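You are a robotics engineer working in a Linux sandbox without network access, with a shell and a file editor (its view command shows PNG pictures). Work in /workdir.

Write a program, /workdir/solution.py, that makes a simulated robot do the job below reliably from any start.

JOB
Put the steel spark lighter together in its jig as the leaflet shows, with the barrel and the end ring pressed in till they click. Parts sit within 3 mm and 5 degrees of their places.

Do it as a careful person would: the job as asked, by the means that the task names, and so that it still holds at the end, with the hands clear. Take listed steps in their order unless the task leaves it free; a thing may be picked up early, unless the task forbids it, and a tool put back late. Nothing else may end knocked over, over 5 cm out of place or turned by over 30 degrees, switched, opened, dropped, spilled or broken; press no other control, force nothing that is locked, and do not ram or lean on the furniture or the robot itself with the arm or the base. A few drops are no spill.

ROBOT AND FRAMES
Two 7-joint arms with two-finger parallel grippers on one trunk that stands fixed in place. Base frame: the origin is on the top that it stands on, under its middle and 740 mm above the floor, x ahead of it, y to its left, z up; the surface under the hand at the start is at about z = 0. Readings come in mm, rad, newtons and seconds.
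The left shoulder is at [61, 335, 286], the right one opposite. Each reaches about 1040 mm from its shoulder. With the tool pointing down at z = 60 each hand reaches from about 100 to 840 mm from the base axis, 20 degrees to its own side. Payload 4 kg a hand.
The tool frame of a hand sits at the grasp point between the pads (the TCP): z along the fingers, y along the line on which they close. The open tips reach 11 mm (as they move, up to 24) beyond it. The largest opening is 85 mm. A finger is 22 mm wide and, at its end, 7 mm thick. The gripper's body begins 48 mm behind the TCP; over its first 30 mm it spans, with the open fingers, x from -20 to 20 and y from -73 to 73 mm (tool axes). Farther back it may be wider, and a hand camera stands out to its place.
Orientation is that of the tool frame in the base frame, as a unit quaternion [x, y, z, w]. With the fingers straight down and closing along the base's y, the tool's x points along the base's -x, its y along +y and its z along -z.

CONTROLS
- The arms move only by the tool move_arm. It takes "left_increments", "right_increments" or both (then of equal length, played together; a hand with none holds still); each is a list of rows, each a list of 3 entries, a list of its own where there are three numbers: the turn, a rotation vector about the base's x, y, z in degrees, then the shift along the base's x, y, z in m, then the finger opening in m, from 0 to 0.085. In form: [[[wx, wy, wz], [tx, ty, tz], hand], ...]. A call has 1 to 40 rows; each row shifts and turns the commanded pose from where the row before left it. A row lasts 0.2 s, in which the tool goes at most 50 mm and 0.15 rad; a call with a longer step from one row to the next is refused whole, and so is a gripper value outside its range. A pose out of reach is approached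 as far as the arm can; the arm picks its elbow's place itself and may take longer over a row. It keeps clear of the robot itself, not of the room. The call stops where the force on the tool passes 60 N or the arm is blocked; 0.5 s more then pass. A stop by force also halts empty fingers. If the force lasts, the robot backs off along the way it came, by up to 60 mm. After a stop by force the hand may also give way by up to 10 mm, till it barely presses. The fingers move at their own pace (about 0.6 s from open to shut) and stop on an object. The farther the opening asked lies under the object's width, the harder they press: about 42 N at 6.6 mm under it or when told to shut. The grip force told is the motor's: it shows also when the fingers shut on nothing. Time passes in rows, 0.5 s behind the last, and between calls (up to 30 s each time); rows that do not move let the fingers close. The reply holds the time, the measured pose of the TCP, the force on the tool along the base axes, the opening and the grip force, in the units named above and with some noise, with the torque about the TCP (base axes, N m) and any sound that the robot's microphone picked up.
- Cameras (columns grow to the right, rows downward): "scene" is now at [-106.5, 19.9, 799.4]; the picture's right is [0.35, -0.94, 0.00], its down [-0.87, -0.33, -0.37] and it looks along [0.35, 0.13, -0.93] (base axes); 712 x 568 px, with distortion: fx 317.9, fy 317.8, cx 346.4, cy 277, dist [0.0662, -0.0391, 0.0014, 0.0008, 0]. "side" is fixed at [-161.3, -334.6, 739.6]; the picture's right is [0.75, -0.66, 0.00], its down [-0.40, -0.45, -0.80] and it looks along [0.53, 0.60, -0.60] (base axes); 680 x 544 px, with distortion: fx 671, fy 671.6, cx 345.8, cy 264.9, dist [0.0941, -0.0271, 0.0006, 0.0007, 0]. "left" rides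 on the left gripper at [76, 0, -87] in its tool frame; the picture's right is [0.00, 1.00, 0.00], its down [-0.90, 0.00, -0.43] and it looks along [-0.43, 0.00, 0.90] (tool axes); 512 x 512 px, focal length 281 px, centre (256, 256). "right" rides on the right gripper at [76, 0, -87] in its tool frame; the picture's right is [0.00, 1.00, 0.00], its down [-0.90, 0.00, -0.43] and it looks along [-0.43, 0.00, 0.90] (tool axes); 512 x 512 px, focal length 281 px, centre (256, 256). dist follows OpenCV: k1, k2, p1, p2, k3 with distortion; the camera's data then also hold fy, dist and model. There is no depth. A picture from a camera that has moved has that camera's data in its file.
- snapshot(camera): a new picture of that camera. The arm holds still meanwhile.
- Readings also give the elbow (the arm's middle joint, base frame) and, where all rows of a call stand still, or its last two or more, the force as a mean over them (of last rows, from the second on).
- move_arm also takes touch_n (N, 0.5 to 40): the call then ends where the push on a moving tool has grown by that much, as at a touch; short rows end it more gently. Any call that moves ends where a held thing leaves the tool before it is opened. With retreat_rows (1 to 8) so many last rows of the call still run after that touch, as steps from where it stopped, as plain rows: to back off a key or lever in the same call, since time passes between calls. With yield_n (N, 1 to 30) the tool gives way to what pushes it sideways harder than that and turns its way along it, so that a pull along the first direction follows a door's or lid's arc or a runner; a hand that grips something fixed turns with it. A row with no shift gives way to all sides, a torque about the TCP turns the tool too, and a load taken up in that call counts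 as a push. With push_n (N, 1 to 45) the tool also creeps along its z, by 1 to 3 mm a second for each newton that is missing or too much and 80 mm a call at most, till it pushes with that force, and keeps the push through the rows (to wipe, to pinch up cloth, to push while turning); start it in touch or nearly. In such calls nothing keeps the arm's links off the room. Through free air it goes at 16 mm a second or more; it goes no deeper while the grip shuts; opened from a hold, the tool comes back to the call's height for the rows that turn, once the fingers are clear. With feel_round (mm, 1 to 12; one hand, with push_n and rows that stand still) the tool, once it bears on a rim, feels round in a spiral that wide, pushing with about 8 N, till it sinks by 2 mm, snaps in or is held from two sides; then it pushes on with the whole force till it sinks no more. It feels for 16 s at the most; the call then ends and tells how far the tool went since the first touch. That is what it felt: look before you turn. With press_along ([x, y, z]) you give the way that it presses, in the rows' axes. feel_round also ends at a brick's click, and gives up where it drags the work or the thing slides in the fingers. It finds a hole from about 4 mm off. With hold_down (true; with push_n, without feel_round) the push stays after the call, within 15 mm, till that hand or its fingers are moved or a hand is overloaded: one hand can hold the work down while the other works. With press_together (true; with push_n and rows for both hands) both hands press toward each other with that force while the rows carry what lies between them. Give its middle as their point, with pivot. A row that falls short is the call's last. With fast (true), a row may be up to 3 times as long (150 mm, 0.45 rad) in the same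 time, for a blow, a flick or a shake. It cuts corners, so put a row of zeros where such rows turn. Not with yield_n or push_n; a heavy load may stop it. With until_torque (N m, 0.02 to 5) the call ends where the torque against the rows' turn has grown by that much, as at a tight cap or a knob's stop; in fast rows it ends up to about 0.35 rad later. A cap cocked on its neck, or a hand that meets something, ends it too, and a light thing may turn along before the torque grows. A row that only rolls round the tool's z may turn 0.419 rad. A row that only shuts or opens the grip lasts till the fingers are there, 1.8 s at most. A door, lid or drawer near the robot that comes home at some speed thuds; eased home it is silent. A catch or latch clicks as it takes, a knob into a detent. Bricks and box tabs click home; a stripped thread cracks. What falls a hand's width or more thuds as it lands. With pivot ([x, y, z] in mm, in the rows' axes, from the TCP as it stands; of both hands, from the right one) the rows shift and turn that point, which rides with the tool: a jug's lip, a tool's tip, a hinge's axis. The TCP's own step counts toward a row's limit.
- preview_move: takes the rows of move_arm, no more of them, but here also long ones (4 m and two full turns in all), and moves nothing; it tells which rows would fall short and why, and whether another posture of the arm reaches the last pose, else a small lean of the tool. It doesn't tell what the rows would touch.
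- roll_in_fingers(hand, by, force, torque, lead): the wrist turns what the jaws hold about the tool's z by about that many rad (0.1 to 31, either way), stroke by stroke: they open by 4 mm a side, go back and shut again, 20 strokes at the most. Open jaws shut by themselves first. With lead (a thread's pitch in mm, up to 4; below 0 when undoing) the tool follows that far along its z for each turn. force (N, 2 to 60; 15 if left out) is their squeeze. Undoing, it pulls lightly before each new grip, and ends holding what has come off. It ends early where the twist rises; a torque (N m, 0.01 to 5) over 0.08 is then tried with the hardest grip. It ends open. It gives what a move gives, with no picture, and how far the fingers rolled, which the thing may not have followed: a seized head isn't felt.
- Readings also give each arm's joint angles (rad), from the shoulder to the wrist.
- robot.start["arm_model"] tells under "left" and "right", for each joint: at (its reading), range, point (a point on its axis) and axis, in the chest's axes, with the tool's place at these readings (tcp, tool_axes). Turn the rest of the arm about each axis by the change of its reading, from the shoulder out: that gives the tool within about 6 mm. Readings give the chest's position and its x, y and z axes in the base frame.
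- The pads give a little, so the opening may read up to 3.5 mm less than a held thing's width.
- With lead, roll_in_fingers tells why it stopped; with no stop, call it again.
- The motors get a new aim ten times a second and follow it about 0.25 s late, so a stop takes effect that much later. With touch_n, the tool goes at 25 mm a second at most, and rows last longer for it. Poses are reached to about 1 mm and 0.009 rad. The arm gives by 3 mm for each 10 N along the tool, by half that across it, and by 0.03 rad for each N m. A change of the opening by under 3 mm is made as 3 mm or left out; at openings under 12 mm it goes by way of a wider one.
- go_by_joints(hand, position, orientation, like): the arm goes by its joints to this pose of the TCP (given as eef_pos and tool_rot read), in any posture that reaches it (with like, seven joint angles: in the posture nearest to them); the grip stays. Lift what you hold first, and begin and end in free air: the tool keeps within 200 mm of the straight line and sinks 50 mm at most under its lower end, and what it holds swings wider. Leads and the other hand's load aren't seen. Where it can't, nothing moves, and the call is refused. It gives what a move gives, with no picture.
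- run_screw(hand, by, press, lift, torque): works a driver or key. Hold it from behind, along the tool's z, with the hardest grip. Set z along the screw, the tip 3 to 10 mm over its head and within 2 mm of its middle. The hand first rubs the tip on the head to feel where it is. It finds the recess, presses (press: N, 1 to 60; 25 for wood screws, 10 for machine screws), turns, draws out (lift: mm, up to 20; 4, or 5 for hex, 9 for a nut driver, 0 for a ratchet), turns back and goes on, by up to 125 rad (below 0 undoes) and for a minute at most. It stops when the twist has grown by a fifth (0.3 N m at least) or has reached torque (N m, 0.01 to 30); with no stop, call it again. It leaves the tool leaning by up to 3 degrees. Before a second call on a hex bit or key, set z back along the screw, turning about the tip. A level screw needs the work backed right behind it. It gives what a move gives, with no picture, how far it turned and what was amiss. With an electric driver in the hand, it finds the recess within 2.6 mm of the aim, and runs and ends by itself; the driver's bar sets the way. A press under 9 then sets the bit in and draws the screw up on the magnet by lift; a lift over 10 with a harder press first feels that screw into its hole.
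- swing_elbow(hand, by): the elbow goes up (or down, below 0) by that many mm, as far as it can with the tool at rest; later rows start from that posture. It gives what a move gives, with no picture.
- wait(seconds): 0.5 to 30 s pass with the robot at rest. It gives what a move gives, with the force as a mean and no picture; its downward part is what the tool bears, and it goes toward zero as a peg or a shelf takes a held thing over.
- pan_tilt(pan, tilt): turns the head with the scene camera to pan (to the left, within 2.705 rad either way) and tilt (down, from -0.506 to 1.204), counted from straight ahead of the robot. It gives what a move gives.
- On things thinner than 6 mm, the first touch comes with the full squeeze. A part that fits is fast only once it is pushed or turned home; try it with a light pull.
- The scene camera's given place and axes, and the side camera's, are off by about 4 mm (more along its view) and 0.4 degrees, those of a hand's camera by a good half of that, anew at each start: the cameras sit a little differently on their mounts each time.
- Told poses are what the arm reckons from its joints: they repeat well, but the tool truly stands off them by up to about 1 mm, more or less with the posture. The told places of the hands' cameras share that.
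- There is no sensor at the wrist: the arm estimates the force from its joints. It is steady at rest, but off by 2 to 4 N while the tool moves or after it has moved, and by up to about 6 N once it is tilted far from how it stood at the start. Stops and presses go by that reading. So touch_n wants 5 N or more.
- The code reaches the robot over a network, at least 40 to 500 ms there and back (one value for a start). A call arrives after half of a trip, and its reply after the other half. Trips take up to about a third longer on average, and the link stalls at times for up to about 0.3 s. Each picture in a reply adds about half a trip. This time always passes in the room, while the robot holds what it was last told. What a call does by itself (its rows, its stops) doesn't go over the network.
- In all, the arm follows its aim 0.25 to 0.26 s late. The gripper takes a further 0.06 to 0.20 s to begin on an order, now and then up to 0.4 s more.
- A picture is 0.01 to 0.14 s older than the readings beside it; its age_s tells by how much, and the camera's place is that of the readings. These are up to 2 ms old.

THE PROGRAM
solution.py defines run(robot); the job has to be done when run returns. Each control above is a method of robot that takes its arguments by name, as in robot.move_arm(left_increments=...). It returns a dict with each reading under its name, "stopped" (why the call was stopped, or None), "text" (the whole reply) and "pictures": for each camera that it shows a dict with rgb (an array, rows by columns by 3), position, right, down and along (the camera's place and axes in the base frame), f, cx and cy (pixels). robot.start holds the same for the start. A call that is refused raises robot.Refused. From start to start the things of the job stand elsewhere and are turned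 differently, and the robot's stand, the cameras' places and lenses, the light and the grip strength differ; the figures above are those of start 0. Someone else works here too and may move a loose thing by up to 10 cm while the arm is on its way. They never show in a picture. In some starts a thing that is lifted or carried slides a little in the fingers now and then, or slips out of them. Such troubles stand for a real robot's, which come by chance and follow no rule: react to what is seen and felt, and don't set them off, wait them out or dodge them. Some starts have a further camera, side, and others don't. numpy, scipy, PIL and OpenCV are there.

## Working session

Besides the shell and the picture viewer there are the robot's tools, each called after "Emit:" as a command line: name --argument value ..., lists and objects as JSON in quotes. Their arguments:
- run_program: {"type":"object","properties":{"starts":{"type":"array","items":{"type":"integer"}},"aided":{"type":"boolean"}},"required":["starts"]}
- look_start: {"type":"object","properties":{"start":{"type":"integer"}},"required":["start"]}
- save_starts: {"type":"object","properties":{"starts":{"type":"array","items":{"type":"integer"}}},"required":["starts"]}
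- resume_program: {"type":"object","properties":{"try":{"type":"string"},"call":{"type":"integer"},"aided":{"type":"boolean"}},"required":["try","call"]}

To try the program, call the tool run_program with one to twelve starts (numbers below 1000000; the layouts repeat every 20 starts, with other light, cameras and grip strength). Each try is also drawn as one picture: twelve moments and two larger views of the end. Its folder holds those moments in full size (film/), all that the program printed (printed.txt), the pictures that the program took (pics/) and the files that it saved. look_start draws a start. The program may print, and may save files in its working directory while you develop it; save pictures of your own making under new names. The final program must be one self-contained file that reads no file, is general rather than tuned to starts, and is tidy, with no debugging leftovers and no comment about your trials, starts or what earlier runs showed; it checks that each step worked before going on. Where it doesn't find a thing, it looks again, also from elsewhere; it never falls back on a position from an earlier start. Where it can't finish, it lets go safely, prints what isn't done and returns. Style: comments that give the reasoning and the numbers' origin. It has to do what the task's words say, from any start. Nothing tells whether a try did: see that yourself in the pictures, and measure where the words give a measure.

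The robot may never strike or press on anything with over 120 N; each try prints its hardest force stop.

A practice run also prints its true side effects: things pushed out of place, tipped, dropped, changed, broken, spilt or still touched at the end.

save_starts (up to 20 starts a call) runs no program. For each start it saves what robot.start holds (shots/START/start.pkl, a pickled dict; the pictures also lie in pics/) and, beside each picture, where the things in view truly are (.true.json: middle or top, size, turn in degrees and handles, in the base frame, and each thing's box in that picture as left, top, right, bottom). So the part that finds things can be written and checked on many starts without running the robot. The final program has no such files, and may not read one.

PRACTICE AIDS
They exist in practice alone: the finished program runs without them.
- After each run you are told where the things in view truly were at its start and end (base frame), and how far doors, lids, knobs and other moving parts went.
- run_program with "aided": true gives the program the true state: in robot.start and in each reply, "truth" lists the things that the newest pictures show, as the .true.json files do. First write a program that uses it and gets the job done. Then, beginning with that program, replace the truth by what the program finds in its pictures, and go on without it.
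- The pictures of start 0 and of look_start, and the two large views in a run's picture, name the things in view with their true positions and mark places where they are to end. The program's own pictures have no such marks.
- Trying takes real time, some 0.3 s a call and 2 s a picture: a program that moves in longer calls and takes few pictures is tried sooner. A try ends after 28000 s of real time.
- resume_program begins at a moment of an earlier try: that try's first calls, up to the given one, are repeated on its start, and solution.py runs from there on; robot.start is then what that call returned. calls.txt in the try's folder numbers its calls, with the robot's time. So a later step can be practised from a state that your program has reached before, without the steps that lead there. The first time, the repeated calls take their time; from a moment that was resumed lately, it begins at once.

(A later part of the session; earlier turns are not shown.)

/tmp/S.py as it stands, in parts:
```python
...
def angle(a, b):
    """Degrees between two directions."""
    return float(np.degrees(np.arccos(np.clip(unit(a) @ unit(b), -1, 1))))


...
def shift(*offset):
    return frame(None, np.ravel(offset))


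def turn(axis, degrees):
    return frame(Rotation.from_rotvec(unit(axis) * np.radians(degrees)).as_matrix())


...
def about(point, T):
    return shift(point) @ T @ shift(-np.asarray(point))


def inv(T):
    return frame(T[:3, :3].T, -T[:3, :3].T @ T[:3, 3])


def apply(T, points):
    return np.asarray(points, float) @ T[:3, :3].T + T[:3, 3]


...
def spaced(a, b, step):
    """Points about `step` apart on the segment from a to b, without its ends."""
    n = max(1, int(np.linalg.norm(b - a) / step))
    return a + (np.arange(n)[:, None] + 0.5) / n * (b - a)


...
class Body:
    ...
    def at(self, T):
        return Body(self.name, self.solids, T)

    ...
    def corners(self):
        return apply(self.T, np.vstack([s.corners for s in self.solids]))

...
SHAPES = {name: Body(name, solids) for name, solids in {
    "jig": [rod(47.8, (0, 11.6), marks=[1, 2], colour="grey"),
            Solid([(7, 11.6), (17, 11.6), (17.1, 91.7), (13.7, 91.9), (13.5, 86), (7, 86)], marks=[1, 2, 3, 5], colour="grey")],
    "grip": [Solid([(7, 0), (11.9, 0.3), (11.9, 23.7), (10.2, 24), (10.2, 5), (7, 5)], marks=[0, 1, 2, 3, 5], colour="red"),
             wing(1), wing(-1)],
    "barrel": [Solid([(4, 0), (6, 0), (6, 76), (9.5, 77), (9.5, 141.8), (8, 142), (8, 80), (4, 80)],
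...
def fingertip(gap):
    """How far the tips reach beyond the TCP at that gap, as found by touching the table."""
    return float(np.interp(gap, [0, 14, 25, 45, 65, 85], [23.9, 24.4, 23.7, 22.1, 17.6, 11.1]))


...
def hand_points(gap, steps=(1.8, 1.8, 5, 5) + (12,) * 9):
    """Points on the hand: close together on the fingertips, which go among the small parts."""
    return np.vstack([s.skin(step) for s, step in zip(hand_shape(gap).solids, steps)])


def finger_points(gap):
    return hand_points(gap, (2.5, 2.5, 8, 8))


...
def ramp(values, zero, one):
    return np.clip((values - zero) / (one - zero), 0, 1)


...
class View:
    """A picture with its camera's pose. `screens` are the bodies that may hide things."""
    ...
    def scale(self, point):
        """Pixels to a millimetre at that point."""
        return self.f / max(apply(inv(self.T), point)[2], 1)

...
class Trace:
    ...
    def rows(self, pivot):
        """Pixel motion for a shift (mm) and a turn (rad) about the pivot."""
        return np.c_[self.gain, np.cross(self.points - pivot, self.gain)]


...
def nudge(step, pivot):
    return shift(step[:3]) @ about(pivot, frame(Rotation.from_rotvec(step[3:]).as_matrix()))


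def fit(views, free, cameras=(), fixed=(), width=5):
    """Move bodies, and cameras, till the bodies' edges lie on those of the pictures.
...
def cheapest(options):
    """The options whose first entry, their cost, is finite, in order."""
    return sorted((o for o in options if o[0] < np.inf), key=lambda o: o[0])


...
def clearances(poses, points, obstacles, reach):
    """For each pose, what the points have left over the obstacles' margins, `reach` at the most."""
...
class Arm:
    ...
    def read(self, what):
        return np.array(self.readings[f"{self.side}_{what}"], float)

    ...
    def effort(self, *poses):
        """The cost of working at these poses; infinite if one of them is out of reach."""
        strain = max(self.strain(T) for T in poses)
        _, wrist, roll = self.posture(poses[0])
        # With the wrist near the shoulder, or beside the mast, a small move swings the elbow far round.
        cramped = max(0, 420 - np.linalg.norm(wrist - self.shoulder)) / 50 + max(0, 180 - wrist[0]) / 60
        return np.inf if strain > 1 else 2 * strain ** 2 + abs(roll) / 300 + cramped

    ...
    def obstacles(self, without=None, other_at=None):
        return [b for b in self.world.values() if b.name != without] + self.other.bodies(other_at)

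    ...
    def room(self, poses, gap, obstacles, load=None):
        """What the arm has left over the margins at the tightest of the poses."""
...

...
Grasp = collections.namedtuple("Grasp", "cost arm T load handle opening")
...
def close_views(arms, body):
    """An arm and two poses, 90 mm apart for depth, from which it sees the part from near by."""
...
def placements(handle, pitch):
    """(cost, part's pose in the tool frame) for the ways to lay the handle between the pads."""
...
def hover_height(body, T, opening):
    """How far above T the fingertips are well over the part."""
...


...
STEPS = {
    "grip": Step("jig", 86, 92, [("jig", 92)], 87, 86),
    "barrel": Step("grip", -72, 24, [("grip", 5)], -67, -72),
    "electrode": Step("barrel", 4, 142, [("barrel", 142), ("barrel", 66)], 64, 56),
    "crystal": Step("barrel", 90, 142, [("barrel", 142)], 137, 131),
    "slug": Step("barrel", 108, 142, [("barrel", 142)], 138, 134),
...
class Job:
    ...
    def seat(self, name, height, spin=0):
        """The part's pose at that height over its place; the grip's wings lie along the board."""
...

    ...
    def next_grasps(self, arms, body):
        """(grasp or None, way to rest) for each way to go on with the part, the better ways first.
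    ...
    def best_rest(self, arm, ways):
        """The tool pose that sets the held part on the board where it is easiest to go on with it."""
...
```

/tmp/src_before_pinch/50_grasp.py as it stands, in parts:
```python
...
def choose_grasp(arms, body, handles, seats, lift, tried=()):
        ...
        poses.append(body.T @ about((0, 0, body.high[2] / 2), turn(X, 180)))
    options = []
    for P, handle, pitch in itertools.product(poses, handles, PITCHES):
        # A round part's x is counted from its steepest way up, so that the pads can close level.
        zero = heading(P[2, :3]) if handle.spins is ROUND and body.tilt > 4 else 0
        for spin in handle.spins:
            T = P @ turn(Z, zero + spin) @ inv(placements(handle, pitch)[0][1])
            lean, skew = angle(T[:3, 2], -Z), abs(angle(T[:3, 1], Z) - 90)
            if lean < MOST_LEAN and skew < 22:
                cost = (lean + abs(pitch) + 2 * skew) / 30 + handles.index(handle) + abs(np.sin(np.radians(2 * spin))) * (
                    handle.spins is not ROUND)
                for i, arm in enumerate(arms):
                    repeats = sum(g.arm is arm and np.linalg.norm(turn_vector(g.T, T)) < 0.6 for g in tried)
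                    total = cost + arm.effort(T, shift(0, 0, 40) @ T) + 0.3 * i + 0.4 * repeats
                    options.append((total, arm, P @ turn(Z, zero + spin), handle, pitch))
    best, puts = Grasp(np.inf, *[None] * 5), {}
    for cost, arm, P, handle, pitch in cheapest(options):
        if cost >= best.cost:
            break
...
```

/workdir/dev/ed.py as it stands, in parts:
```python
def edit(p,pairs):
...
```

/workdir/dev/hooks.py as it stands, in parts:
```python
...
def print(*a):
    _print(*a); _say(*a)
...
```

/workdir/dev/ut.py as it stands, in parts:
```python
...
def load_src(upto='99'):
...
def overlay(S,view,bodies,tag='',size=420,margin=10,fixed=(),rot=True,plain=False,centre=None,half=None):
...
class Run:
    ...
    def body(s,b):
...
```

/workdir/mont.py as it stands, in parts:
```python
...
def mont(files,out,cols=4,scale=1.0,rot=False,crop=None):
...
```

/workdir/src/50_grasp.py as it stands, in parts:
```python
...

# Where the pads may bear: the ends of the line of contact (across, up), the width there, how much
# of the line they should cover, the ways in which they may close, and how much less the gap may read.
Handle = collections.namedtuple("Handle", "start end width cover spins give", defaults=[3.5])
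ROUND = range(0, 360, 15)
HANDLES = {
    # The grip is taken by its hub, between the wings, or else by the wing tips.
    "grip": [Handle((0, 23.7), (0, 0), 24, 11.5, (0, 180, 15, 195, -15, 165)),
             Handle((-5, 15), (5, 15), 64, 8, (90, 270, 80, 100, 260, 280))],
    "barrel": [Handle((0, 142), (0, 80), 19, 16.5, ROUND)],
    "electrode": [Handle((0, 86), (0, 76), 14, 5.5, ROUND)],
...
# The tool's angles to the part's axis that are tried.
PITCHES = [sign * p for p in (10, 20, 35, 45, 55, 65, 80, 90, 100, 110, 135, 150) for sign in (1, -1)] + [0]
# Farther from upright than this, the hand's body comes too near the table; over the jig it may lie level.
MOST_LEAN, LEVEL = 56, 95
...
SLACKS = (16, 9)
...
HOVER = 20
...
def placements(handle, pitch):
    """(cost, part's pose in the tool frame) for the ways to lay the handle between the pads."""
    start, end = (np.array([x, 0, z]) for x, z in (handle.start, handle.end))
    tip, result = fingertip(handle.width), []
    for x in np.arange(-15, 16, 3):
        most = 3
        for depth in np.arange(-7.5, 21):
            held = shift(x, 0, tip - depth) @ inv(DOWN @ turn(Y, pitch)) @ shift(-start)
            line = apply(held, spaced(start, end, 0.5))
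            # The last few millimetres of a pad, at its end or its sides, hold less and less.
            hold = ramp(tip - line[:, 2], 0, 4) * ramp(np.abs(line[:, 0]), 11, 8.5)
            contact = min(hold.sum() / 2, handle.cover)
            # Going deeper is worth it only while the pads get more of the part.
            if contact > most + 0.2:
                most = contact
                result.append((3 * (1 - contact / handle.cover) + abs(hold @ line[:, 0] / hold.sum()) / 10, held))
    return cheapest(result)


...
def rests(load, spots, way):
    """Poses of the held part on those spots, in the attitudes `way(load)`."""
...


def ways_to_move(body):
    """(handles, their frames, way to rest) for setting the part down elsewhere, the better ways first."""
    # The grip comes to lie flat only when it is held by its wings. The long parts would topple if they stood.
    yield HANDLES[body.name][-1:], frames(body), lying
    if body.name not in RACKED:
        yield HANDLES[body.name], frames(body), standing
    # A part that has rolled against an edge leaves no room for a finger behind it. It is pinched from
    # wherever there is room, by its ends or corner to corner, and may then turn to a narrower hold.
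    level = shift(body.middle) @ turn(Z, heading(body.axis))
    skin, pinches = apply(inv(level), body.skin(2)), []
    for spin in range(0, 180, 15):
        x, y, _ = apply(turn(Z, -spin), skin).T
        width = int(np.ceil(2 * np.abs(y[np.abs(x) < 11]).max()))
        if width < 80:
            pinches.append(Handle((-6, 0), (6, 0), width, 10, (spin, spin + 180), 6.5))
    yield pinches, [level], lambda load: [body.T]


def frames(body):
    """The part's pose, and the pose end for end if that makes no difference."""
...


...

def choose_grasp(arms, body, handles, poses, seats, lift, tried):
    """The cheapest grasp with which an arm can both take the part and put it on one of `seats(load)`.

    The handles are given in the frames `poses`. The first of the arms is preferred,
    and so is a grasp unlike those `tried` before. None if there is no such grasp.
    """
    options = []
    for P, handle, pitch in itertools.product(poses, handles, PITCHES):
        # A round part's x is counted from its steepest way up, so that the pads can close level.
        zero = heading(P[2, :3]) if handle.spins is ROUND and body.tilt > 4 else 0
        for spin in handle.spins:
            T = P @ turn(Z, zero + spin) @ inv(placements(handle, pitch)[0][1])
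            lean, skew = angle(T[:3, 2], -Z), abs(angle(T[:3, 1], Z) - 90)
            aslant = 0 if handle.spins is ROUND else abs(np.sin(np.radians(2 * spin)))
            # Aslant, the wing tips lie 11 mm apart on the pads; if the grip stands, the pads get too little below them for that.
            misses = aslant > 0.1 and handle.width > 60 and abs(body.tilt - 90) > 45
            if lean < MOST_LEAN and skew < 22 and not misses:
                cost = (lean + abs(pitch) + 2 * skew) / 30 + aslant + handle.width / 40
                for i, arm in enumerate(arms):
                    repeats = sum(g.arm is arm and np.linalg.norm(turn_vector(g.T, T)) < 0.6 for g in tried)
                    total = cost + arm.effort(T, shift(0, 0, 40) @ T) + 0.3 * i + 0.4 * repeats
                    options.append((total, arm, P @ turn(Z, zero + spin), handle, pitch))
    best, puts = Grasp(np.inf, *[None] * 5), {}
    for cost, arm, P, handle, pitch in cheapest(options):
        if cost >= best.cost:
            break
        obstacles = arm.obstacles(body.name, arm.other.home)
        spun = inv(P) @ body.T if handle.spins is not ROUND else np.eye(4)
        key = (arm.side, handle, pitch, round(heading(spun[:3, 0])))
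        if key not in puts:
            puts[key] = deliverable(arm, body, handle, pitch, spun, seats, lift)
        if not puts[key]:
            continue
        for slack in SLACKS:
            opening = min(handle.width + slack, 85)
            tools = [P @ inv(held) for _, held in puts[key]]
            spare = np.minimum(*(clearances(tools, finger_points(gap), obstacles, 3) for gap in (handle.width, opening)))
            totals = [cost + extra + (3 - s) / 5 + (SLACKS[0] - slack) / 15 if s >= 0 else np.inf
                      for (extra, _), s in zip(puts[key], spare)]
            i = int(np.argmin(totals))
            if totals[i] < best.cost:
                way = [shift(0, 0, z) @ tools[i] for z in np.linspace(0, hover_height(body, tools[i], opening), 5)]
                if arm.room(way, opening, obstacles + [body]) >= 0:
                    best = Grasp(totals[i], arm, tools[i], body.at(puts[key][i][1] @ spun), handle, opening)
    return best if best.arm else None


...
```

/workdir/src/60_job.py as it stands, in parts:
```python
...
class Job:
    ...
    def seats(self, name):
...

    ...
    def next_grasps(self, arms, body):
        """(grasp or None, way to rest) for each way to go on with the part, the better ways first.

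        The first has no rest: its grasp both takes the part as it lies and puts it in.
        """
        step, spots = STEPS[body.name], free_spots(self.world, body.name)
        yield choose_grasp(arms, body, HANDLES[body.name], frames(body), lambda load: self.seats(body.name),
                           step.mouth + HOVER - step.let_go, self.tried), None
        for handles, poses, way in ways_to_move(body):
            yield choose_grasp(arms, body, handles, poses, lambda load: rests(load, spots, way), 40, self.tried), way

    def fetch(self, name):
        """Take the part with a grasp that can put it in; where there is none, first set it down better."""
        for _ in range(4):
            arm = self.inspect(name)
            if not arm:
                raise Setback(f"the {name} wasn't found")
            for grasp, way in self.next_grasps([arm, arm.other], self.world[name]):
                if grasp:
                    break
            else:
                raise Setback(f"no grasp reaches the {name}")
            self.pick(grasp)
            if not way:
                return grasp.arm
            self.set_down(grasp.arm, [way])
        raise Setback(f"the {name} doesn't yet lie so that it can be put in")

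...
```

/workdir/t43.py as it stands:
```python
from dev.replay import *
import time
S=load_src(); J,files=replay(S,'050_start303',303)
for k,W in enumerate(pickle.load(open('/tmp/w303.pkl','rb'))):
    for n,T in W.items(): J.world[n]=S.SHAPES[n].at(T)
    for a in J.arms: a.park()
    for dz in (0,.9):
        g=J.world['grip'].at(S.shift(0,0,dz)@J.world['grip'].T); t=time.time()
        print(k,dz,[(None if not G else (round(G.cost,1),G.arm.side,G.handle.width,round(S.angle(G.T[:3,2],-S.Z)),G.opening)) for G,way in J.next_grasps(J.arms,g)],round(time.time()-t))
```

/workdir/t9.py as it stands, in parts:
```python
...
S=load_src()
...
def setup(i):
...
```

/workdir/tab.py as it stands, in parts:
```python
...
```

```bash
cd /workdir; cat > /tmp/e.py <<'EOF'
from dev.ed import edit
edit('src/50_grasp.py', [
('''# Where the pads may bear: the ends of the line of contact (across, up), the width there, how much
# of the line they should cover, the ways in which they may close, and how much less the gap may read.
Handle = collections.namedtuple("Handle", "start end width cover spins give", defaults=[3.5])
''','''# Where the pads may bear: the ends of the line of contact (across, up), the width there, how much
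# of the line they should cover, the ways in which they may close, how far apart (across)
# the two pads' lines lie, and how much less than the width the gap may read.
Handle = collections.namedtuple("Handle", "start end width cover spins apart give", defaults=[0, 3.5])
'''),
('''    # The grip is taken by its hub, between the wings, or else by the wing tips.
''','''    # The grip is taken by its hub, between the wings, or else by the wing tips. On its side it rests on
    # one of them, so that level pads meet the wings 10 degrees aslant.
'''),
('''             Handle((-5, 15), (5, 15), 64, 8, (90, 270, 80, 100, 260, 280))],
''','''             Handle((-5, 15), (5, 15), 64, 8, (90, 270)),
             Handle((-5, 15), (5, 15), 64, 8, (80, 100, 260, 280), apart=11)],
'''),
('''(10, 20, 35, 45, 55, 65, 80, 90, 100, 110, 135, 150)''','''(10, 20, 35, 45, 55, 65, 80, 90, 95, 100, 110, 135, 150)'''),
('''    tip, result = fingertip(handle.width), []
''','''    lines = spaced(start, end, 0.5) + np.array([[X], [-X]]) * handle.apart / 2
    tip, result = fingertip(handle.width), []
'''),
('''        for depth in np.arange(-7.5, 21):
''','''        for depth in np.arange(-7.5, 25):
'''),
('''            line = apply(held, spaced(start, end, 0.5))
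            # The last few millimetres of a pad, at its end or its sides, hold less and less.
            hold = ramp(tip - line[:, 2], 0, 4) * ramp(np.abs(line[:, 0]), 11, 8.5)
            contact = min(hold.sum() / 2, handle.cover)
''','''            across, _, along = apply(held, lines).T
            # The last few millimetres of a pad, at its end or its sides, hold less and less.
            hold = ramp(tip - along, 0, 4) * ramp(np.abs(across), 11, 8.5)
            contact = min(hold.sum(0).min() / 2, handle.cover)
'''),
('''abs(hold @ line[:, 0] / hold.sum()) / 10, held))''','''abs(np.average(across, weights=hold)) / 10, held))'''),
('''    yield HANDLES[body.name][-1:], frames(body), lying''','''    yield HANDLES[body.name][-2:], frames(body), lying'''),
('''(spin, spin + 180), 6.5))''','''(spin, spin + 180), give=6.5))'''),
('''            aslant = 0 if handle.spins is ROUND else abs(np.sin(np.radians(2 * spin)))
            # Aslant, the wing tips lie 11 mm apart on the pads; if the grip stands, the pads get too little below them for that.
            misses = aslant > 0.1 and handle.width > 60 and abs(body.tilt - 90) > 45
            if lean < MOST_LEAN and skew < 22 and not misses:
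''','''            if lean < MOST_LEAN and skew < 22:
                aslant = 0 if handle.spins is ROUND else abs(np.sin(np.radians(2 * spin)))
'''),
(('''        if not puts[key]:
            continue
        for slack in SLACKS:''','''    return best if best.arm else None'''),
'''        for slack in SLACKS:
            opening = min(handle.width + slack, 85)
            fits = [(cost + extra + (SLACKS[0] - slack) / 15, P @ inv(held), held) for extra, held in puts[key]]
            # The fingers rule out most of them quickly; up to 3 mm to spare is worth having.
            for points in (finger_points(handle.width), hand_points(opening)):
                fits = [fit for fit in fits if fit[0] < best.cost]
            pass
'''),
])
EOF
sed -n 1,40p dev/ed.py
```

```text
def edit(p,pairs):
    s=open(p).read()
    for a,b in pairs:
        if isinstance(a,tuple):
            i=s.index(a[0]); j=s.index(a[1],i); s=s[:i]+b+s[j:]
        else:
            assert s.count(a)==1,(s.count(a),a); s=s.replace(a,b)
    open(p,'w').write(s)
```

```bash
cd /workdir; python - <<'EOF'
s=open('/tmp/e.py').read()
i=s.index("'''        for slack in SLACKS:\n            opening = min"); j=s.index("\n])")
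s=s[:i]+"""'''        if not puts[key]:
            continue
        tools = [P @ inv(held) for _, held in puts[key]]
        shut = clearances(tools, finger_points(handle.width), obstacles, 3)
        for slack in SLACKS if shut.max() >= 0 else ():
            opening = min(handle.width + slack, 85)
            spare = np.minimum(shut, clearances(tools, hand_points(opening), obstacles, 3))
            for total, T, held in cheapest((cost + extra + (3 - s) / 5 + (SLACKS[0] - slack) / 15, T, held)
                                           for (extra, held), T, s in zip(puts[key], tools, spare) if s >= 0):
                if total >= best.cost:
                    break
                way = [shift(0, 0, z) @ T for z in np.linspace(0, hover_height(body, T, opening), 5)]
                if arm.room(way, opening, obstacles + [body]) >= 0:
                    best = Grasp(total, arm, T, body.at(held @ spun), handle, opening)
'''),"""+s[j:]
i=s.index("('''        for depth in np.arange(-7.5, 21)"); j=s.index("('''            line = apply(held")
s=s[:i]+s[j:]
open('/tmp/e.py','w').write(s)
EOF
cp -r src /tmp/src_v048; PYTHONPATH=. python /tmp/e.py; awk 'length>130' src/*.py
sed -i "s/(round(G.cost,1),G.arm.side/(round(float(G.cost),1),G.handle.apart,round(S.angle(G.load.axis,-S.Z)),G.arm.side/" t43.py; OMP_NUM_THREADS=1 python t43.py
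```

```text
0 0 [None, (9.3, 11, 90, 'right', 64, 2, 80), None, None] 25
0 0.9 [None, (9.0, 11, 90, 'right', 64, 2, 80), None, None] 21
1 0 [None, (9.4, 11, 90, 'right', 64, 2, 80), None, None] 20
1 0.9 [None, (9.2, 11, 90, 'right', 64, 2, 80), None, None] 20
2 0 [None, (9.5, 11, 90, 'right', 64, 3, 80), None, None] 20
2 0.9 [None, (9.2, 11, 90, 'right', 64, 3, 80), None, None] 22
```

```bash
cd /workdir; ls /tmp/pose*.pkl; cat > t46.py <<'EOF'
"""planner on the layouts with fit noise: t46.py noise trials layout[:part] ..."""
from t9 import *
def jiggle(J,rng,k):
    w=J.world
    for n,b in list(w.items()):
        if n in('table','robot','wall'): continue
        lying=n in S.STEPS and 4<b.tilt<176
        d=rng.normal(0,.7*k,3)*(1,1,1 if n in S.STEPS else 0)
        r=rng.normal(0,1,3)*k*((1.5,1.5,1.5) if lying else (.3,.3,1) if n in S.STEPS else (0,0,.2))
        b.T=S.nudge(np.r_[d,np.radians(r)],b.middle)@b.T
    w['wall']=S.SHAPES['wall'].at(w['leaflet'].T)
def chain(J,n,rng,deep=True):
    w=J.world; A=J.arms; out=''; J.tried=[]
    try: S.close_views(A,w[n])
    except S.Setback: out+=' NOVIEW'
    for rnd in range(4):
        b=w[n]
        for g,way in J.next_grasps(A,b):
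            if g: break
        if not g: return out+' NONE',99
        sp=S.clearances([g.T],S.hand_points(g.opening),g.arm.obstacles(n,g.arm.other.home),9)[0]
        out+=f' {way.__name__ if way else "direct"}({g.cost:.1f},{g.arm.side[0]},w{g.handle.width},a{g.handle.apart},p{S.angle(g.load.axis,-S.Z):.0f},s{sp:.1f})'
        if not way or not deep: return out,g.cost+10*rnd
        del w[n]; J.tried.append(g); g.arm.load=g.load; g.arm.handle=g.handle; T=J.best_rest(g.arm,[way]); g.arm.load=None
        o=g.load.at(T@g.load.T); o.T=S.shift(*rng.normal(0,1.5,2),0)@S.about(o.middle,S.turn(S.Z,rng.normal(0,3)))@o.T
        if n=='grip' and way is S.lying:
            s=np.degrees(np.arcsin(o.T[2,0])); o.T=o.T@S.turn(S.Z,(11*np.sign(s or 1)-s)*np.sign(o.T[2,1])); o.T[2,3]+=11-o.corners[:,2].min()
        if way is S.standing: o.T[2,3]=11
        w[n]=o
    return out+' LOOP',99
if __name__=='__main__':
    k,trials=float(sys.argv[1]),int(sys.argv[2])
    for a in sys.argv[3:]:
        i,_,only=a.partition(':'); i=int(i)
        for t in range(trials):
            rng=np.random.default_rng(1000*i+t); J=setup(i); w=J.world; jiggle(J,rng,k)
            for n,st in S.STEPS.items():
                if n==only or not only:
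                    t0=time.time(); out,c=chain(J,n,rng,not os.environ.get('SHALLOW'))
                    if only or c>2.5 or 'NO' in out or time.time()-t0>4: print(f'L{i} {n}:{out} t{time.time()-t0:.0f}',flush=True)
                del w[n]
                if n not in S.HIDDEN: w[n]=S.SHAPES[n].at(J.seat(n,st.seat))
EOF
sed -i '2a import os' t46.py
(OMP_NUM_THREADS=1 python t46.py 0 1 0 1 2 3 4 5 6 7 8 9 > /tmp/a.txt 2>&1 &); OMP_NUM_THREADS=1 timeout 560 python t46.py 0 1 10 11 12 13 14 15 16 17 18 19 > /tmp/b.txt 2>&1; sleep 45; cat /tmp/a.txt /tmp/b.txt
```

```text
/tmp/pose1.pkl
/tmp/pose10.pkl
/tmp/pose3.pkl
/tmp/pose7.pkl
L0 electrode: direct(2.7,r,w14,a0,p10,s9.0) t2
L1 grip: direct(12.7,r,w64,a11,p65,s4.6) t1
L1 crystal: direct(1.9,l,w14,a0,p0,s2.7) t9
L2 electrode: direct(2.7,r,w14,a0,p10,s9.0) t1
L2 ring: direct(2.7,l,w25,a0,p10,s2.0) t4
L3 grip: lying(9.0,r,w64,a11,p90,s0.0) direct(9.3,l,w64,a11,p45,s4.8) t37
L3 crystal: direct(1.9,r,w14,a0,p0,s3.4) t4
L5 grip: direct(3.0,l,w24,a0,p10,s0.6) t2
L5 slug: direct(2.7,l,w14,a0,p10,s3.5) t2
L5 ring: direct(2.5,r,w25,a0,p0,s1.8) t5
L6 grip: direct(3.2,r,w24,a0,p10,s8.7) t2
L6 slug: direct(2.7,l,w14,a0,p10,s4.8) t1
L6 ring: direct(2.2,l,w25,a0,p0,s1.8) t4
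L7 grip: direct(3.0,r,w24,a0,p0,s9.0) t2
L7 plunger: direct(6.7,r,w11,a0,p80,s2.5) t5
L10 slug: direct(3.3,r,w14,a0,p0,s0.4) t4
L10 plunger: direct(6.5,l,w11,a0,p90,s3.1) t3
L10 ring: direct(3.6,l,w25,a0,p35,s3.4) t2
L11 ring: direct(2.7,l,w25,a0,p10,s2.0) t7
L12 ring: direct(4.6,l,w25,a0,p45,s2.4) t2
L13 slug: direct(3.1,r,w14,a0,p0,s0.7) t4
L13 ring: direct(4.1,r,w25,a0,p35,s3.4) t6
L14 electrode: direct(2.7,r,w14,a0,p10,s9.0) t1
L15 ring: direct(4.4,l,w25,a0,p45,s3.3) t2
L17 ring: direct(2.7,l,w25,a0,p10,s2.0) t7
```

```bash
cd /workdir; (SHALLOW=1 OMP_NUM_THREADS=1 timeout 570 python t46.py 1 24 3:grip > /tmp/a.txt 2>&1 &); SHALLOW=1 OMP_NUM_THREADS=1 timeout 570 python t46.py 1.3 12 1:grip 8:grip 5:grip 7:plunger 10:plunger 10:slug 13:slug 10:ring 12:ring 13:ring 15:ring > /tmp/b.txt 2>&1; cat /tmp/a.txt; sed 's/ t[0-9]*$//' /tmp/b.txt | awk '{k=$1" "$2; $1=$2=""; a[k]=a[k] $0} END{for(k in a) print k a[k]}' | sed 's/direct//g'
```

```text
L3 grip: lying(10.6,r,w64,a0,p100,s2.7) t6
L3 grip: lying(9.3,r,w64,a0,p95,s2.5) t5
L3 grip: NONE t25
L3 grip: lying(8.7,r,w64,a11,p90,s0.1) t3
L3 grip: lying(9.7,r,w64,a11,p90,s0.0) t2
L3 grip: NONE t24
L3 grip: lying(8.3,r,w64,a11,p90,s1.5) t2
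L3 grip: lying(9.9,r,w64,a11,p90,s0.2) t2
L3 grip: lying(9.0,r,w64,a11,p100,s0.3) t3
L3 grip: NONE t22
L3 grip: lying(10.5,r,w64,a0,p100,s3.3) t4
L3 grip: lying(9.6,r,w64,a11,p95,s1.5) t3
L3 grip: NONE t21
L3 grip: lying(9.5,r,w64,a11,p95,s0.0) t3
L3 grip: lying(10.8,r,w64,a0,p100,s2.5) t4
L3 grip: lying(9.8,r,w64,a11,p90,s0.5) t2
L3 grip: NONE t23
L3 grip: lying(8.9,r,w64,a11,p95,s0.1) t3
L3 grip: NONE t21
L3 grip: lying(10.3,r,w64,a0,p100,s0.5) t3
L3 grip: NONE t21
L3 grip: NONE t21
L3 grip: lying(8.9,r,w64,a11,p90,s0.1) t3
L3 grip: lying(9.2,r,w64,a11,p90,s0.1) t4
L10 slug:  (3.9,r,w14,a0,p0,s0.1)  (3.5,r,w14,a0,p0,s0.1)  (4.0,r,w14,a0,p0,s0.3)  (3.8,r,w14,a0,p0,s0.5)  (5.1,l,w14,a0,p20,s0.4)  (3.5,r,w14,a0,p0,s0.1)  (3.8,r,w14,a0,p0,s0.0)  (4.9,l,w14,a0,p20,s2.8)  (3.8,r,w14,a0,p0,s0.0)  (3.0,r,w14,a0,p0,s0.2)  (3.9,r,w14,a0,p0,s0.6)  (4.8,r,w14,a0,p0,s0.2)
L10 ring:  (3.7,l,w25,a0,p35,s3.6)  (3.7,l,w25,a0,p35,s2.9)  (4.7,l,w25,a0,p35,s2.5)  (3.6,l,w25,a0,p35,s4.4)  (3.7,l,w25,a0,p35,s2.1)  (3.6,l,w25,a0,p20,s3.2)  (3.8,l,w25,a0,p35,s3.7)  (3.6,l,w25,a0,p35,s4.3)  (3.8,l,w25,a0,p35,s2.2)  (3.9,l,w25,a0,p35,s1.8)  (3.6,l,w25,a0,p35,s3.4)  (3.7,l,w25,a0,p35,s2.4)
L5 grip:  (2.9,l,w24,a0,p10,s1.0)  (2.7,l,w24,a0,p10,s2.9)  (3.1,l,w24,a0,p10,s0.1)  (2.9,l,w24,a0,p10,s0.9)  (3.2,l,w24,a0,p10,s3.0)  (2.7,l,w24,a0,p10,s2.5)  (2.9,l,w24,a0,p10,s0.9)  (2.9,l,w24,a0,p10,s1.3)  (2.6,l,w24,a0,p10,s2.4)  (3.0,l,w24,a0,p10,s1.6)  (3.2,l,w24,a0,p10,s2.3)  (2.9,l,w24,a0,p10,s1.3)
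L13 slug:  (2.9,r,w14,a0,p0,s2.0)  (3.1,r,w14,a0,p0,s1.3)  (2.3,r,w14,a0,p0,s0.1)  (3.2,r,w14,a0,p10,s1.6)  (3.5,r,w14,a0,p10,s3.6)  (3.0,l,w14,a0,p0,s0.9)  (2.9,r,w14,a0,p0,s2.1)  (3.4,r,w14,a0,p0,s0.3)  (3.0,r,w14,a0,p0,s1.6)  (3.2,r,w14,a0,p10,s2.5)  (3.1,l,w14,a0,p0,s0.1)  (3.5,r,w14,a0,p10,s3.2)
L13 ring:  (4.0,r,w25,a0,p35,s3.6)  (4.3,r,w25,a0,p35,s2.0)  (4.4,r,w25,a0,p35,s1.7)  (5.5,r,w25,a0,p35,s0.7)  (5.4,r,w25,a0,p35,s2.2)  (4.4,r,w25,a0,p35,s1.9)  (4.4,r,w25,a0,p35,s0.9)  (4.4,r,w25,a0,p35,s2.0)  (4.3,r,w25,a0,p35,s2.1)  (4.1,r,w25,a0,p35,s1.6)  (4.0,r,w25,a0,p35,s3.4)  (4.5,r,w25,a0,p35,s1.2)
L7 plunger:  (6.9,r,w11,a0,p80,s2.4)  (8.7,l,w11,a0,p80,s0.2)  (6.7,r,w11,a0,p80,s1.4)  (6.6,r,w11,a0,p80,s2.6)  (6.9,r,w11,a0,p80,s1.3)  (6.8,r,w11,a0,p80,s3.0)  (7.9,r,w11,a0,p80,s0.6)  (6.6,r,w11,a0,p80,s2.8)  (6.9,r,w11,a0,p80,s0.9)  (6.9,r,w11,a0,p80,s2.0)  (6.5,r,w11,a0,p80,s2.4)  (6.8,r,w11,a0,p80,s2.8)
L12 ring:  (4.6,l,w25,a0,p45,s2.3)  (4.5,l,w25,a0,p45,s1.5)  (4.8,l,w25,a0,p45,s3.3)  (4.9,l,w25,a0,p45,s2.2)  (4.5,l,w25,a0,p45,s2.9)  (4.6,l,w25,a0,p45,s2.4)  (4.7,l,w25,a0,p35,s2.8)  (4.8,l,w25,a0,p45,s3.9)  (4.7,l,w25,a0,p35,s3.0)  (4.8,l,w25,a0,p45,s2.6)  (4.6,l,w25,a0,p45,s2.2)  (5.1,l,w25,a0,p45,s1.0)
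L15 ring:  (4.7,l,w25,a0,p45,s1.8)  (5.0,l,w25,a0,p45,s0.4)  (5.6,l,w25,a0,p35,s0.2)  (4.8,l,w25,a0,p35,s1.7)  (4.6,l,w25,a0,p35,s1.6)  (4.5,l,w25,a0,p45,s3.1)  (4.5,l,w25,a0,p45,s2.2)  (4.5,l,w25,a0,p45,s3.8)  (5.3,l,w25,a0,p45,s0.0)  (4.6,l,w25,a0,p45,s2.2)  (4.9,l,w25,a0,p45,s1.0)  (4.8,l,w25,a0,p45,s1.0)
L8 grip:  (2.1,r,w24,a0,p0,s1.5)  (2.4,r,w24,a0,p0,s1.5)  (2.3,r,w24,a0,p0,s1.8)  (2.6,r,w24,a0,p0,s1.5)  (2.5,r,w24,a0,p0,s2.2)  (2.3,r,w24,a0,p0,s1.8)  (2.3,r,w24,a0,p0,s1.6)  (2.4,r,w24,a0,p0,s1.3)  (2.5,r,w24,a0,p0,s2.0)  (2.3,r,w24,a0,p0,s1.9)  (2.6,r,w24,a0,p0,s1.6)  (2.5,r,w24,a0,p0,s2.2)
L10 plunger:  (6.4,l,w11,a0,p90,s5.2)  (6.5,l,w11,a0,p90,s3.3)  (6.4,l,w11,a0,p80,s3.4)  (6.6,l,w11,a0,p90,s2.6)  (6.7,l,w11,a0,p90,s2.0)  (6.5,l,w11,a0,p90,s3.2)  (6.5,l,w11,a0,p90,s3.3)  (6.6,l,w11,a0,p90,s2.7)  (6.5,l,w11,a0,p90,s3.1)  (6.4,l,w11,a0,p90,s3.5)  (6.4,l,w11,a0,p90,s4.6)  (6.6,l,w11,a0,p90,s2.8)
L1 grip:  (12.3,r,w64,a11,p65,s4.5)  (13.2,r,w64,a11,p65,s4.4)  (13.7,r,w64,a11,p65,s4.7)  (13.6,r,w64,a11,p65,s4.5)  (13.4,r,w64,a11,p65,s5.0)  (13.2,r,w64,a11,p65,s4.4)  (12.8,r,w64,a11,p65,s5.0)  (13.5,r,w64,a11,p65,s4.9)  (12.7,r,w64,a11,p65,s4.7)  (12.9,r,w64,a11,p65,s4.6)  (12.5,r,w64,a11,p65,s4.6)  (12.9,r,w64,a11,p65,s4.5)
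```

```bash
cd /workdir; cat > t47.py <<'EOF'
from t46 import *
import itertools
J=setup(3); body=J.world['grip']; P=body.T; arm=J.arms[1]; ob=arm.obstacles('grip',arm.other.home)
print(body.middle,body.tilt,body.T[:3,0])
for spin in (270,272.5,275,277.5,280):
  h=S.Handle((-5,15),(5,15),64,8,(spin,),apart=64*np.sin(np.radians(spin-270)))
  for pitch in (-90,-95,-100,-105,-110,110,115):
    Q=P@S.turn(S.Z,spin if pitch<0 else spin-180); rows=[]
    eff=arm.effort(Q@S.inv(S.placements(h,pitch)[0][1]))
    for c,held in S.placements(h,pitch):
        t=Q@S.inv(held); way=[S.shift(0,0,z)@t for z in np.linspace(0,S.hover_height(body,t,73),5)]
        d={o.name:min(S.clearances([t],S.finger_points(64),[o],9)[0],S.clearances(way,S.hand_points(73),[o],9).min()) for o in ob}; k=min(d,key=d.get)
        rows.append((round(float(d[k]),1),k,round(float(c),1)))
    print(spin,pitch,'eff %.1f'%eff,sorted(rows)[-2:],'| c<1.2:',max([r for r in rows if r[2]<1.2]))
EOF
OMP_NUM_THREADS=1 python t47.py
```

```text
[494.74 193.95  12.67] 85.92941630307948 [-0.    0.98 -0.2 ]
270 -90 eff inf [(1.2, 'table', 1.9), (1.6, 'leaflet', 2.3)] | c<1.2: (-1.7, 'table', 0.8)
270 -95 eff 2.4 [(-0.1, 'leaflet', 2.0), (0.8, 'table', 2.3)] | c<1.2: (-1.6, 'table', 0.8)
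270 -100 eff 1.5 [(-0.5, 'table', 2.2), (-0.1, 'leaflet', 1.9)] | c<1.2: (-2.7, 'table', 0.8)
270 -105 eff 0.9 [(-1.7, 'table', 1.5), (-0.8, 'table', 1.9)] | c<1.2: (-2.7, 'table', 1.1)
270 -110 eff 0.5 [(-2.2, 'leaflet', 1.7), (-1.8, 'table', 1.8)] | c<1.2: (-3.5, 'table', 1.0)
270 110 eff 0.4 [(-2.8, 'leaflet', 1.1), (-2.2, 'electrode', 1.5)] | c<1.2: (-2.8, 'leaflet', 1.1)
270 115 eff 0.3 [(-4.4, 'table', 0.3), (-3.9, 'electrode', 0.7)] | c<1.2: (-3.9, 'electrode', 0.7)
272.5 -90 eff inf [(0.9, 'table', 1.7), (1.6, 'leaflet', 2.1)] | c<1.2: (-1.0, 'table', 0.9)
272.5 -95 eff 1.8 [(0.1, 'table', 2.4), (0.5, 'table', 2.0)] | c<1.2: (-1.3, 'leaflet', 1.0)
272.5 -100 eff 1.1 [(-0.8, 'table', 2.0), (-0.5, 'leaflet', 1.7)] | c<1.2: (-2.0, 'table', 0.9)
272.5 -105 eff 0.6 [(-1.0, 'table', 1.6), (-0.1, 'table', 2.0)] | c<1.2: (-2.9, 'table', 0.8)
272.5 -110 eff 0.4 [(-1.9, 'table', 1.5), (-1.0, 'table', 1.9)] | c<1.2: (-2.8, 'table', 1.1)
272.5 110 eff 0.3 [(-2.1, 'leaflet', 1.6), (-2.0, 'electrode', 1.8)] | c<1.2: (-3.5, 'leaflet', 0.9)
272.5 115 eff 0.3 [(-3.0, 'electrode', 1.7), (-2.9, 'electrode', 0.8)] | c<1.2: (-2.9, 'electrode', 0.8)
275 -90 eff 2.1 [(1.5, 'leaflet', 1.8), (1.9, 'leaflet', 2.2)] | c<1.2: (-0.4, 'table', 1.1)
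275 -95 eff 1.3 [(0.8, 'table', 2.5), (1.2, 'table', 2.2)] | c<1.2: (-1.1, 'leaflet', 1.1)
275 -100 eff 0.7 [(-0.4, 'leaflet', 1.8), (-0.1, 'table', 2.1)] | c<1.2: (-1.5, 'leaflet', 1.0)
275 -105 eff 0.4 [(-1.2, 'table', 1.4), (-0.6, 'leaflet', 1.7)] | c<1.2: (-2.2, 'table', 1.0)
275 -110 eff 0.3 [(-2.1, 'table', 1.2), (-1.2, 'table', 1.7)] | c<1.2: (-3.0, 'table', 0.8)
275 110 eff 0.3 [(-2.7, 'electrode', 1.5), (-2.2, 'electrode', 1.9)] | c<1.2: (-3.1, 'electrode', 1.1)
275 115 eff 0.3 [(-3.3, 'electrode', 1.6), (-3.2, 'electrode', 2.0)] | c<1.2: (-3.4, 'leaflet', 0.5)
277.5 -90 eff 1.5 [(1.8, 'leaflet', 2.0), (2.2, 'leaflet', 2.4)] | c<1.2: (-0.7, 'table', 0.9)
277.5 -95 eff 0.9 [(1.0, 'board', 2.6), (1.9, 'table', 2.3)] | c<1.2: (-1.4, 'leaflet', 0.9)
277.5 -100 eff 0.5 [(-0.1, 'table', 2.6), (0.4, 'electrode', 2.3)] | c<1.2: (-1.9, 'leaflet', 0.8)
277.5 -105 eff 0.4 [(-0.5, 'leaflet', 1.9), (-0.5, 'table', 2.2)] | c<1.2: (-1.8, 'leaflet', 1.1)
277.5 -110 eff 0.3 [(-1.4, 'leaflet', 1.4), (-0.7, 'leaflet', 1.8)] | c<1.2: (-2.2, 'table', 1.0)
277.5 110 eff 0.3 [(-2.7, 'table', 0.8), (-2.0, 'electrode', 1.3)] | c<1.2: (-2.7, 'table', 0.8)
277.5 115 eff 0.3 [(-3.1, 'electrode', 1.0), (-2.4, 'electrode', 1.5)] | c<1.2: (-3.1, 'electrode', 1.0)
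280 -90 eff 1.1 [(0.0, 'electrode', 1.7), (1.0, 'electrode', 2.1)] | c<1.2: (-1.9, 'leaflet', 1.1)
280 -95 eff 0.6 [(-0.4, 'electrode', 1.7), (-0.3, 'electrode', 2.1)] | c<1.2: (-1.3, 'table', 0.9)
280 -100 eff 0.4 [(-1.4, 'electrode', 2.0), (-1.0, 'electrode', 2.3)] | c<1.2: (-2.2, 'leaflet', 1.0)
280 -105 eff 0.4 [(-2.3, 'electrode', 2.6), (-2.1, 'electrode', 2.2)] | c<1.2: (-3.1, 'electrode', 1.1)
280 -110 eff 0.3 [(-2.4, 'leaflet', 1.1), (-2.1, 'electrode', 1.5)] | c<1.2: (-2.4, 'leaflet', 1.1)
280 110 eff 0.3 [(-1.9, 'electrode', 1.4), (-1.0, 'leaflet', 1.8)] | c<1.2: (-2.8, 'electrode', 1.0)
280 115 eff 0.3 [(-3.3, 'electrode', 1.1), (-2.4, 'electrode', 1.6)] | c<1.2: (-3.3, 'electrode', 1.1)
```

```bash
cd /workdir; cat > /tmp/e.py <<'EOF'
from dev.ed import edit
edit('src/50_grasp.py', [
('''def choose_grasp(arms, body, handles, poses, seats, lift, tried):''','''def choose_grasp(arms, body, handles, poses, seats, lift, tried, least):'''),
('''    and so is a grasp unlike those `tried` before. None if there is no such grasp.
''','''    and so is a grasp unlike those `tried` before. At the part, the hand has to have
    `least` mm left over the margins. None if there is no such grasp.
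'''),
('''for slack in SLACKS if shut.max() >= 0 else ():''','''for slack in SLACKS if shut.max() >= least else ():'''),
('''            for total, T, held in cheapest((cost + extra + (3 - s) / 5 + (SLACKS[0] - slack) / 15, T, held)
                                           for (extra, held), T, s in zip(puts[key], tools, spare) if s >= 0):
''','''            for total, T, held in cheapest((cost + extra + (3 - s) / 5 - min(s, 0) + (SLACKS[0] - slack) / 15, T, held)
                                           for (extra, held), T, s in zip(puts[key], tools, spare) if s >= least):
'''),
('''obstacles + [body]) >= 0:''','''obstacles + [body]) >= least:'''),
])
edit('src/60_job.py', [
(('''        yield choose_grasp(arms, body, HANDLES[body.name], frames(body)''','''    def fetch(self, name):'''),
'''        # As a last resort the hand cuts into its margins, so that it may just brush what lies round the part.
        for least in (0, -1.5):
            yield choose_grasp(arms, body, HANDLES[body.name], frames(body), lambda load: self.seats(body.name),
                               step.mouth + HOVER - step.let_go, self.tried, least), None
            for handles, poses, way in ways_to_move(body):
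                yield choose_grasp(arms, body, handles, poses, lambda load: rests(load, spots, way), 40, self.tried, least), way

'''),
])
EOF
PYTHONPATH=. python /tmp/e.py; awk 'length>130' src/*.py; grep -n "def room" -A8 src/40_arms.py; (SHALLOW=1 OMP_NUM_THREADS=1 timeout 570 python t46.py 1 24 3:grip > /tmp/a.txt 2>&1 &); SHALLOW=1 OMP_NUM_THREADS=1 timeout 570 python t46.py 1.6 24 3:grip > /tmp/b.txt 2>&1; paste /tmp/a.txt /tmp/b.txt
```

```text
156:    def room(self, poses, gap, obstacles, load=None):
157-        """What the arm has left over the margins at the tightest of the poses."""
158-        joints = [self.posture(T)[:2] for T in poses]
159-        bones = np.vstack([np.vstack([np.linspace(self.shoulder, e, 9)[4:], np.linspace(e, w, 9)]) for e, w in joints])
160-        tall = [b for b in obstacles if b.name in MARGINS]
161-        least = clearances([np.eye(4)], bones, tall, LINK_RADIUS + ROUTE_ROOM)[0] - LINK_RADIUS
162-        return least if least < 0 else min(least, clearances(poses, self.points(gap, load), obstacles, ROUTE_ROOM).min())
163-
164-    def note(self, reply):
L3 grip: lying(10.6,r,w64,a0,p100,s2.7) t5	L3 grip: lying(10.4,r,w64,a0,p100,s3.0) t5
L3 grip: lying(9.3,r,w64,a0,p95,s2.5) t4	L3 grip: lying(8.2,r,w64,a0,p95,s3.3) t4
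L3 grip: lying(11.5,r,w64,a11,p95,s-0.4) t25	L3 grip: <lambda>(7.1,r,w65,a0,p103,s-0.8) t41
L3 grip: lying(8.7,r,w64,a11,p90,s0.1) t3	L3 grip: lying(8.5,r,w64,a11,p95,s0.4) t3
L3 grip: lying(9.7,r,w64,a11,p90,s0.0) t2	L3 grip: lying(11.3,r,w64,a11,p90,s-0.6) t24
L3 grip: lying(10.1,r,w64,a11,p95,s-1.1) t26	L3 grip: lying(10.9,r,w64,a11,p95,s-1.3) t25
L3 grip: lying(8.3,r,w64,a11,p90,s1.5) t2	L3 grip: lying(8.2,r,w64,a11,p90,s0.4) t2
L3 grip: lying(9.9,r,w64,a11,p90,s0.2) t2	L3 grip: lying(11.9,r,w64,a11,p90,s-0.9) t21
L3 grip: lying(9.0,r,w64,a11,p100,s0.3) t3	L3 grip: lying(9.6,r,w64,a11,p100,s1.0) t4
L3 grip: lying(9.6,r,w64,a11,p90,s-0.2) t24	L3 grip: lying(11.3,r,w64,a0,p95,s3.1) t4
L3 grip: lying(10.5,r,w64,a0,p100,s3.3) t4	L3 grip: lying(10.2,r,w64,a0,p95,s3.0) t4
L3 grip: lying(9.6,r,w64,a11,p95,s1.5) t2	L3 grip: lying(10.8,r,w64,a11,p95,s2.5) t23
L3 grip: lying(9.7,r,w64,a11,p90,s-0.1) t22	L3 grip: lying(11.0,r,w64,a11,p90,s-1.2) t22
L3 grip: lying(9.5,r,w64,a11,p95,s0.0) t3	L3 grip: lying(10.5,r,w64,a11,p95,s0.8) t24
L3 grip: lying(10.8,r,w64,a0,p100,s2.5) t4	L3 grip: lying(10.3,r,w64,a0,p100,s2.3) t4
L3 grip: lying(9.8,r,w64,a11,p90,s0.5) t2	L3 grip: lying(11.7,r,w64,a11,p90,s0.9) t22
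L3 grip: lying(10.7,r,w64,a11,p95,s-1.3) t25	L3 grip: <lambda>(8.6,r,w64,a0,p103,s-1.4) t42
L3 grip: lying(8.9,r,w64,a11,p95,s0.1) t3	L3 grip: lying(8.8,r,w64,a11,p95,s0.2) t3
L3 grip: lying(9.5,r,w64,a11,p90,s-0.3) t23	L3 grip: <lambda>(5.7,r,w65,a0,p94,s0.1) t17
L3 grip: lying(10.3,r,w64,a0,p100,s0.5) t3	L3 grip: lying(10.8,r,w64,a0,p110,s0.7) t3
L3 grip: lying(9.5,r,w64,a11,p90,s-0.3) t24	L3 grip: lying(10.3,r,w64,a11,p90,s0.9) t24
L3 grip: lying(9.7,r,w64,a11,p90,s-0.5) t23	L3 grip: lying(10.4,r,w64,a11,p95,s-1.4) t22
L3 grip: lying(8.9,r,w64,a11,p90,s0.1) t3	L3 grip: lying(8.9,r,w64,a11,p90,s0.1) t3
L3 grip: lying(9.2,r,w64,a11,p90,s0.1) t4	L3 grip: lying(8.6,r,w64,a11,p95,s0.5) t3
```

```bash
cd /workdir; sed -n 45,110p runs/049_start301/calls.txt | awk '{printf "%s:%s:%s ", $1,$2,substr($4,1,5)}'; echo; ls runs/049_start301/pics/*.png | sed 's/.*\///' | head -50 | tr '\n' ' '; ls runs/049_start301/film
```

```text
45:119.4:move_ 46:123.2:move_ 47:123.6:snaps 48:126.3:move_ 49:126.6:snaps 50:139.2:move_ 51:139.6:snaps 52:141.9:move_ 53:144.7:move_ 54:146.4:move_ 55:148.6:move_ 56:153.2:move_ 57:156.3:move_ 58:159.5:move_ 59:164.2:move_ 60:164.6:snaps 61:165.1:snaps 62:168.9:move_ 63:169.3:snaps 64:169.8:snaps 65:172.3:move_ 66:172.7:snaps 67:173.2:snaps 68:175.9:move_ 69:177.8:move_ 70:180.6:move_ 71:182.2:move_ 72:185.1:move_ 73:185.5:snaps 74:186.0:snaps 75:189.8:move_ 76:193.2:move_ 77:196.7:move_ 78:199.8:move_ 79:202.1:swing 80:205.4:move_ 81:208.5:move_ 82:208.8:snaps 83:213.0:move_ 84:213.4:snaps 85:217.9:move_ 86:220.9:move_ 87:221.3:snaps 88:223.9:move_ 89:224.2:snaps 90:229.1:move_ 91:229.4:snaps 92:231.5:move_ 93:234.1:move_ 94:235.7:move_ 95:238.0:move_ 96:239.8:move_ 97:243.0:move_ 98:245.2:swing 99:248.0:move_ 100:248.4:snaps 101:248.9:snaps 102:252.8:move_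 103:253.2:snaps 104:253.7:snaps 105:256.7:move_ 106:259.6:move_ 107:261.2:move_ 108:263.8:move_ 109:264.2:snaps 110:264.7:snaps 
000_left.png 000_right.png 000_scene.png 000_side.png 014_left.png 016_right.png 025_left.png 029_left.png 033_left.png 040_right.png 045_right.png 051_right.png 058_left.png 060_right.png 064_right.png 067_right.png 070_right.png 081_right.png 082_left.png 085_right.png 086_left.png 088_right.png 089_left.png 096_right.png 097_left.png 107_left.png 109_right.png 113_right.png 115_right.png 117_right.png 128_right.png 129_left.png 131_right.png 132_left.png 138_right.png 139_left.png 146_left.png 148_left.png 150_left.png 160_left.png 161_right.png 164_left.png 165_right.png 173_left.png 174_right.png 182_left.png 183_right.png 188_left.png 190_left.png 192_left.png 00_0s.png
01_26s.png
02_66s.png
03_89s.png
04_126s.png
05_193s.png
06_245s.png
07_342s.png
08_427s.png
09_531s.png
10_728s.png
11_804s.png
```

```bash
cd /workdir; sed -i 's/return least if least < 0 else min(least, clearances/return least if least < -5 else min(least, clearances/' src/40_arms.py; cat > t48.py <<'EOF'
from dev.ut import *
S=load_src(); run=sys.argv[1]; c=np.array(list(map(float,sys.argv[2].split(',')))); half=float(sys.argv[3]); ims=[]
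for n in sys.argv[4:]:
    f=glob.glob(f'runs/{run}/pics/{int(n):03d}_*.png')[0]; v=S.View(pic(f))
    ims.append(overlay(S,v,[S.SHAPES['slug'].at(S.shift(c))],f.split('/')[-1],300,plain=True,half=half*v.scale(c)))
mont(ims,'a.png',4)
EOF
OMP_NUM_THREADS=1 python t48.py 049_start301 365,20,105 50 81 82 85 86 88 89 96 97 113 115 128 129 131 132 138 139
```

```text
(no output)
```

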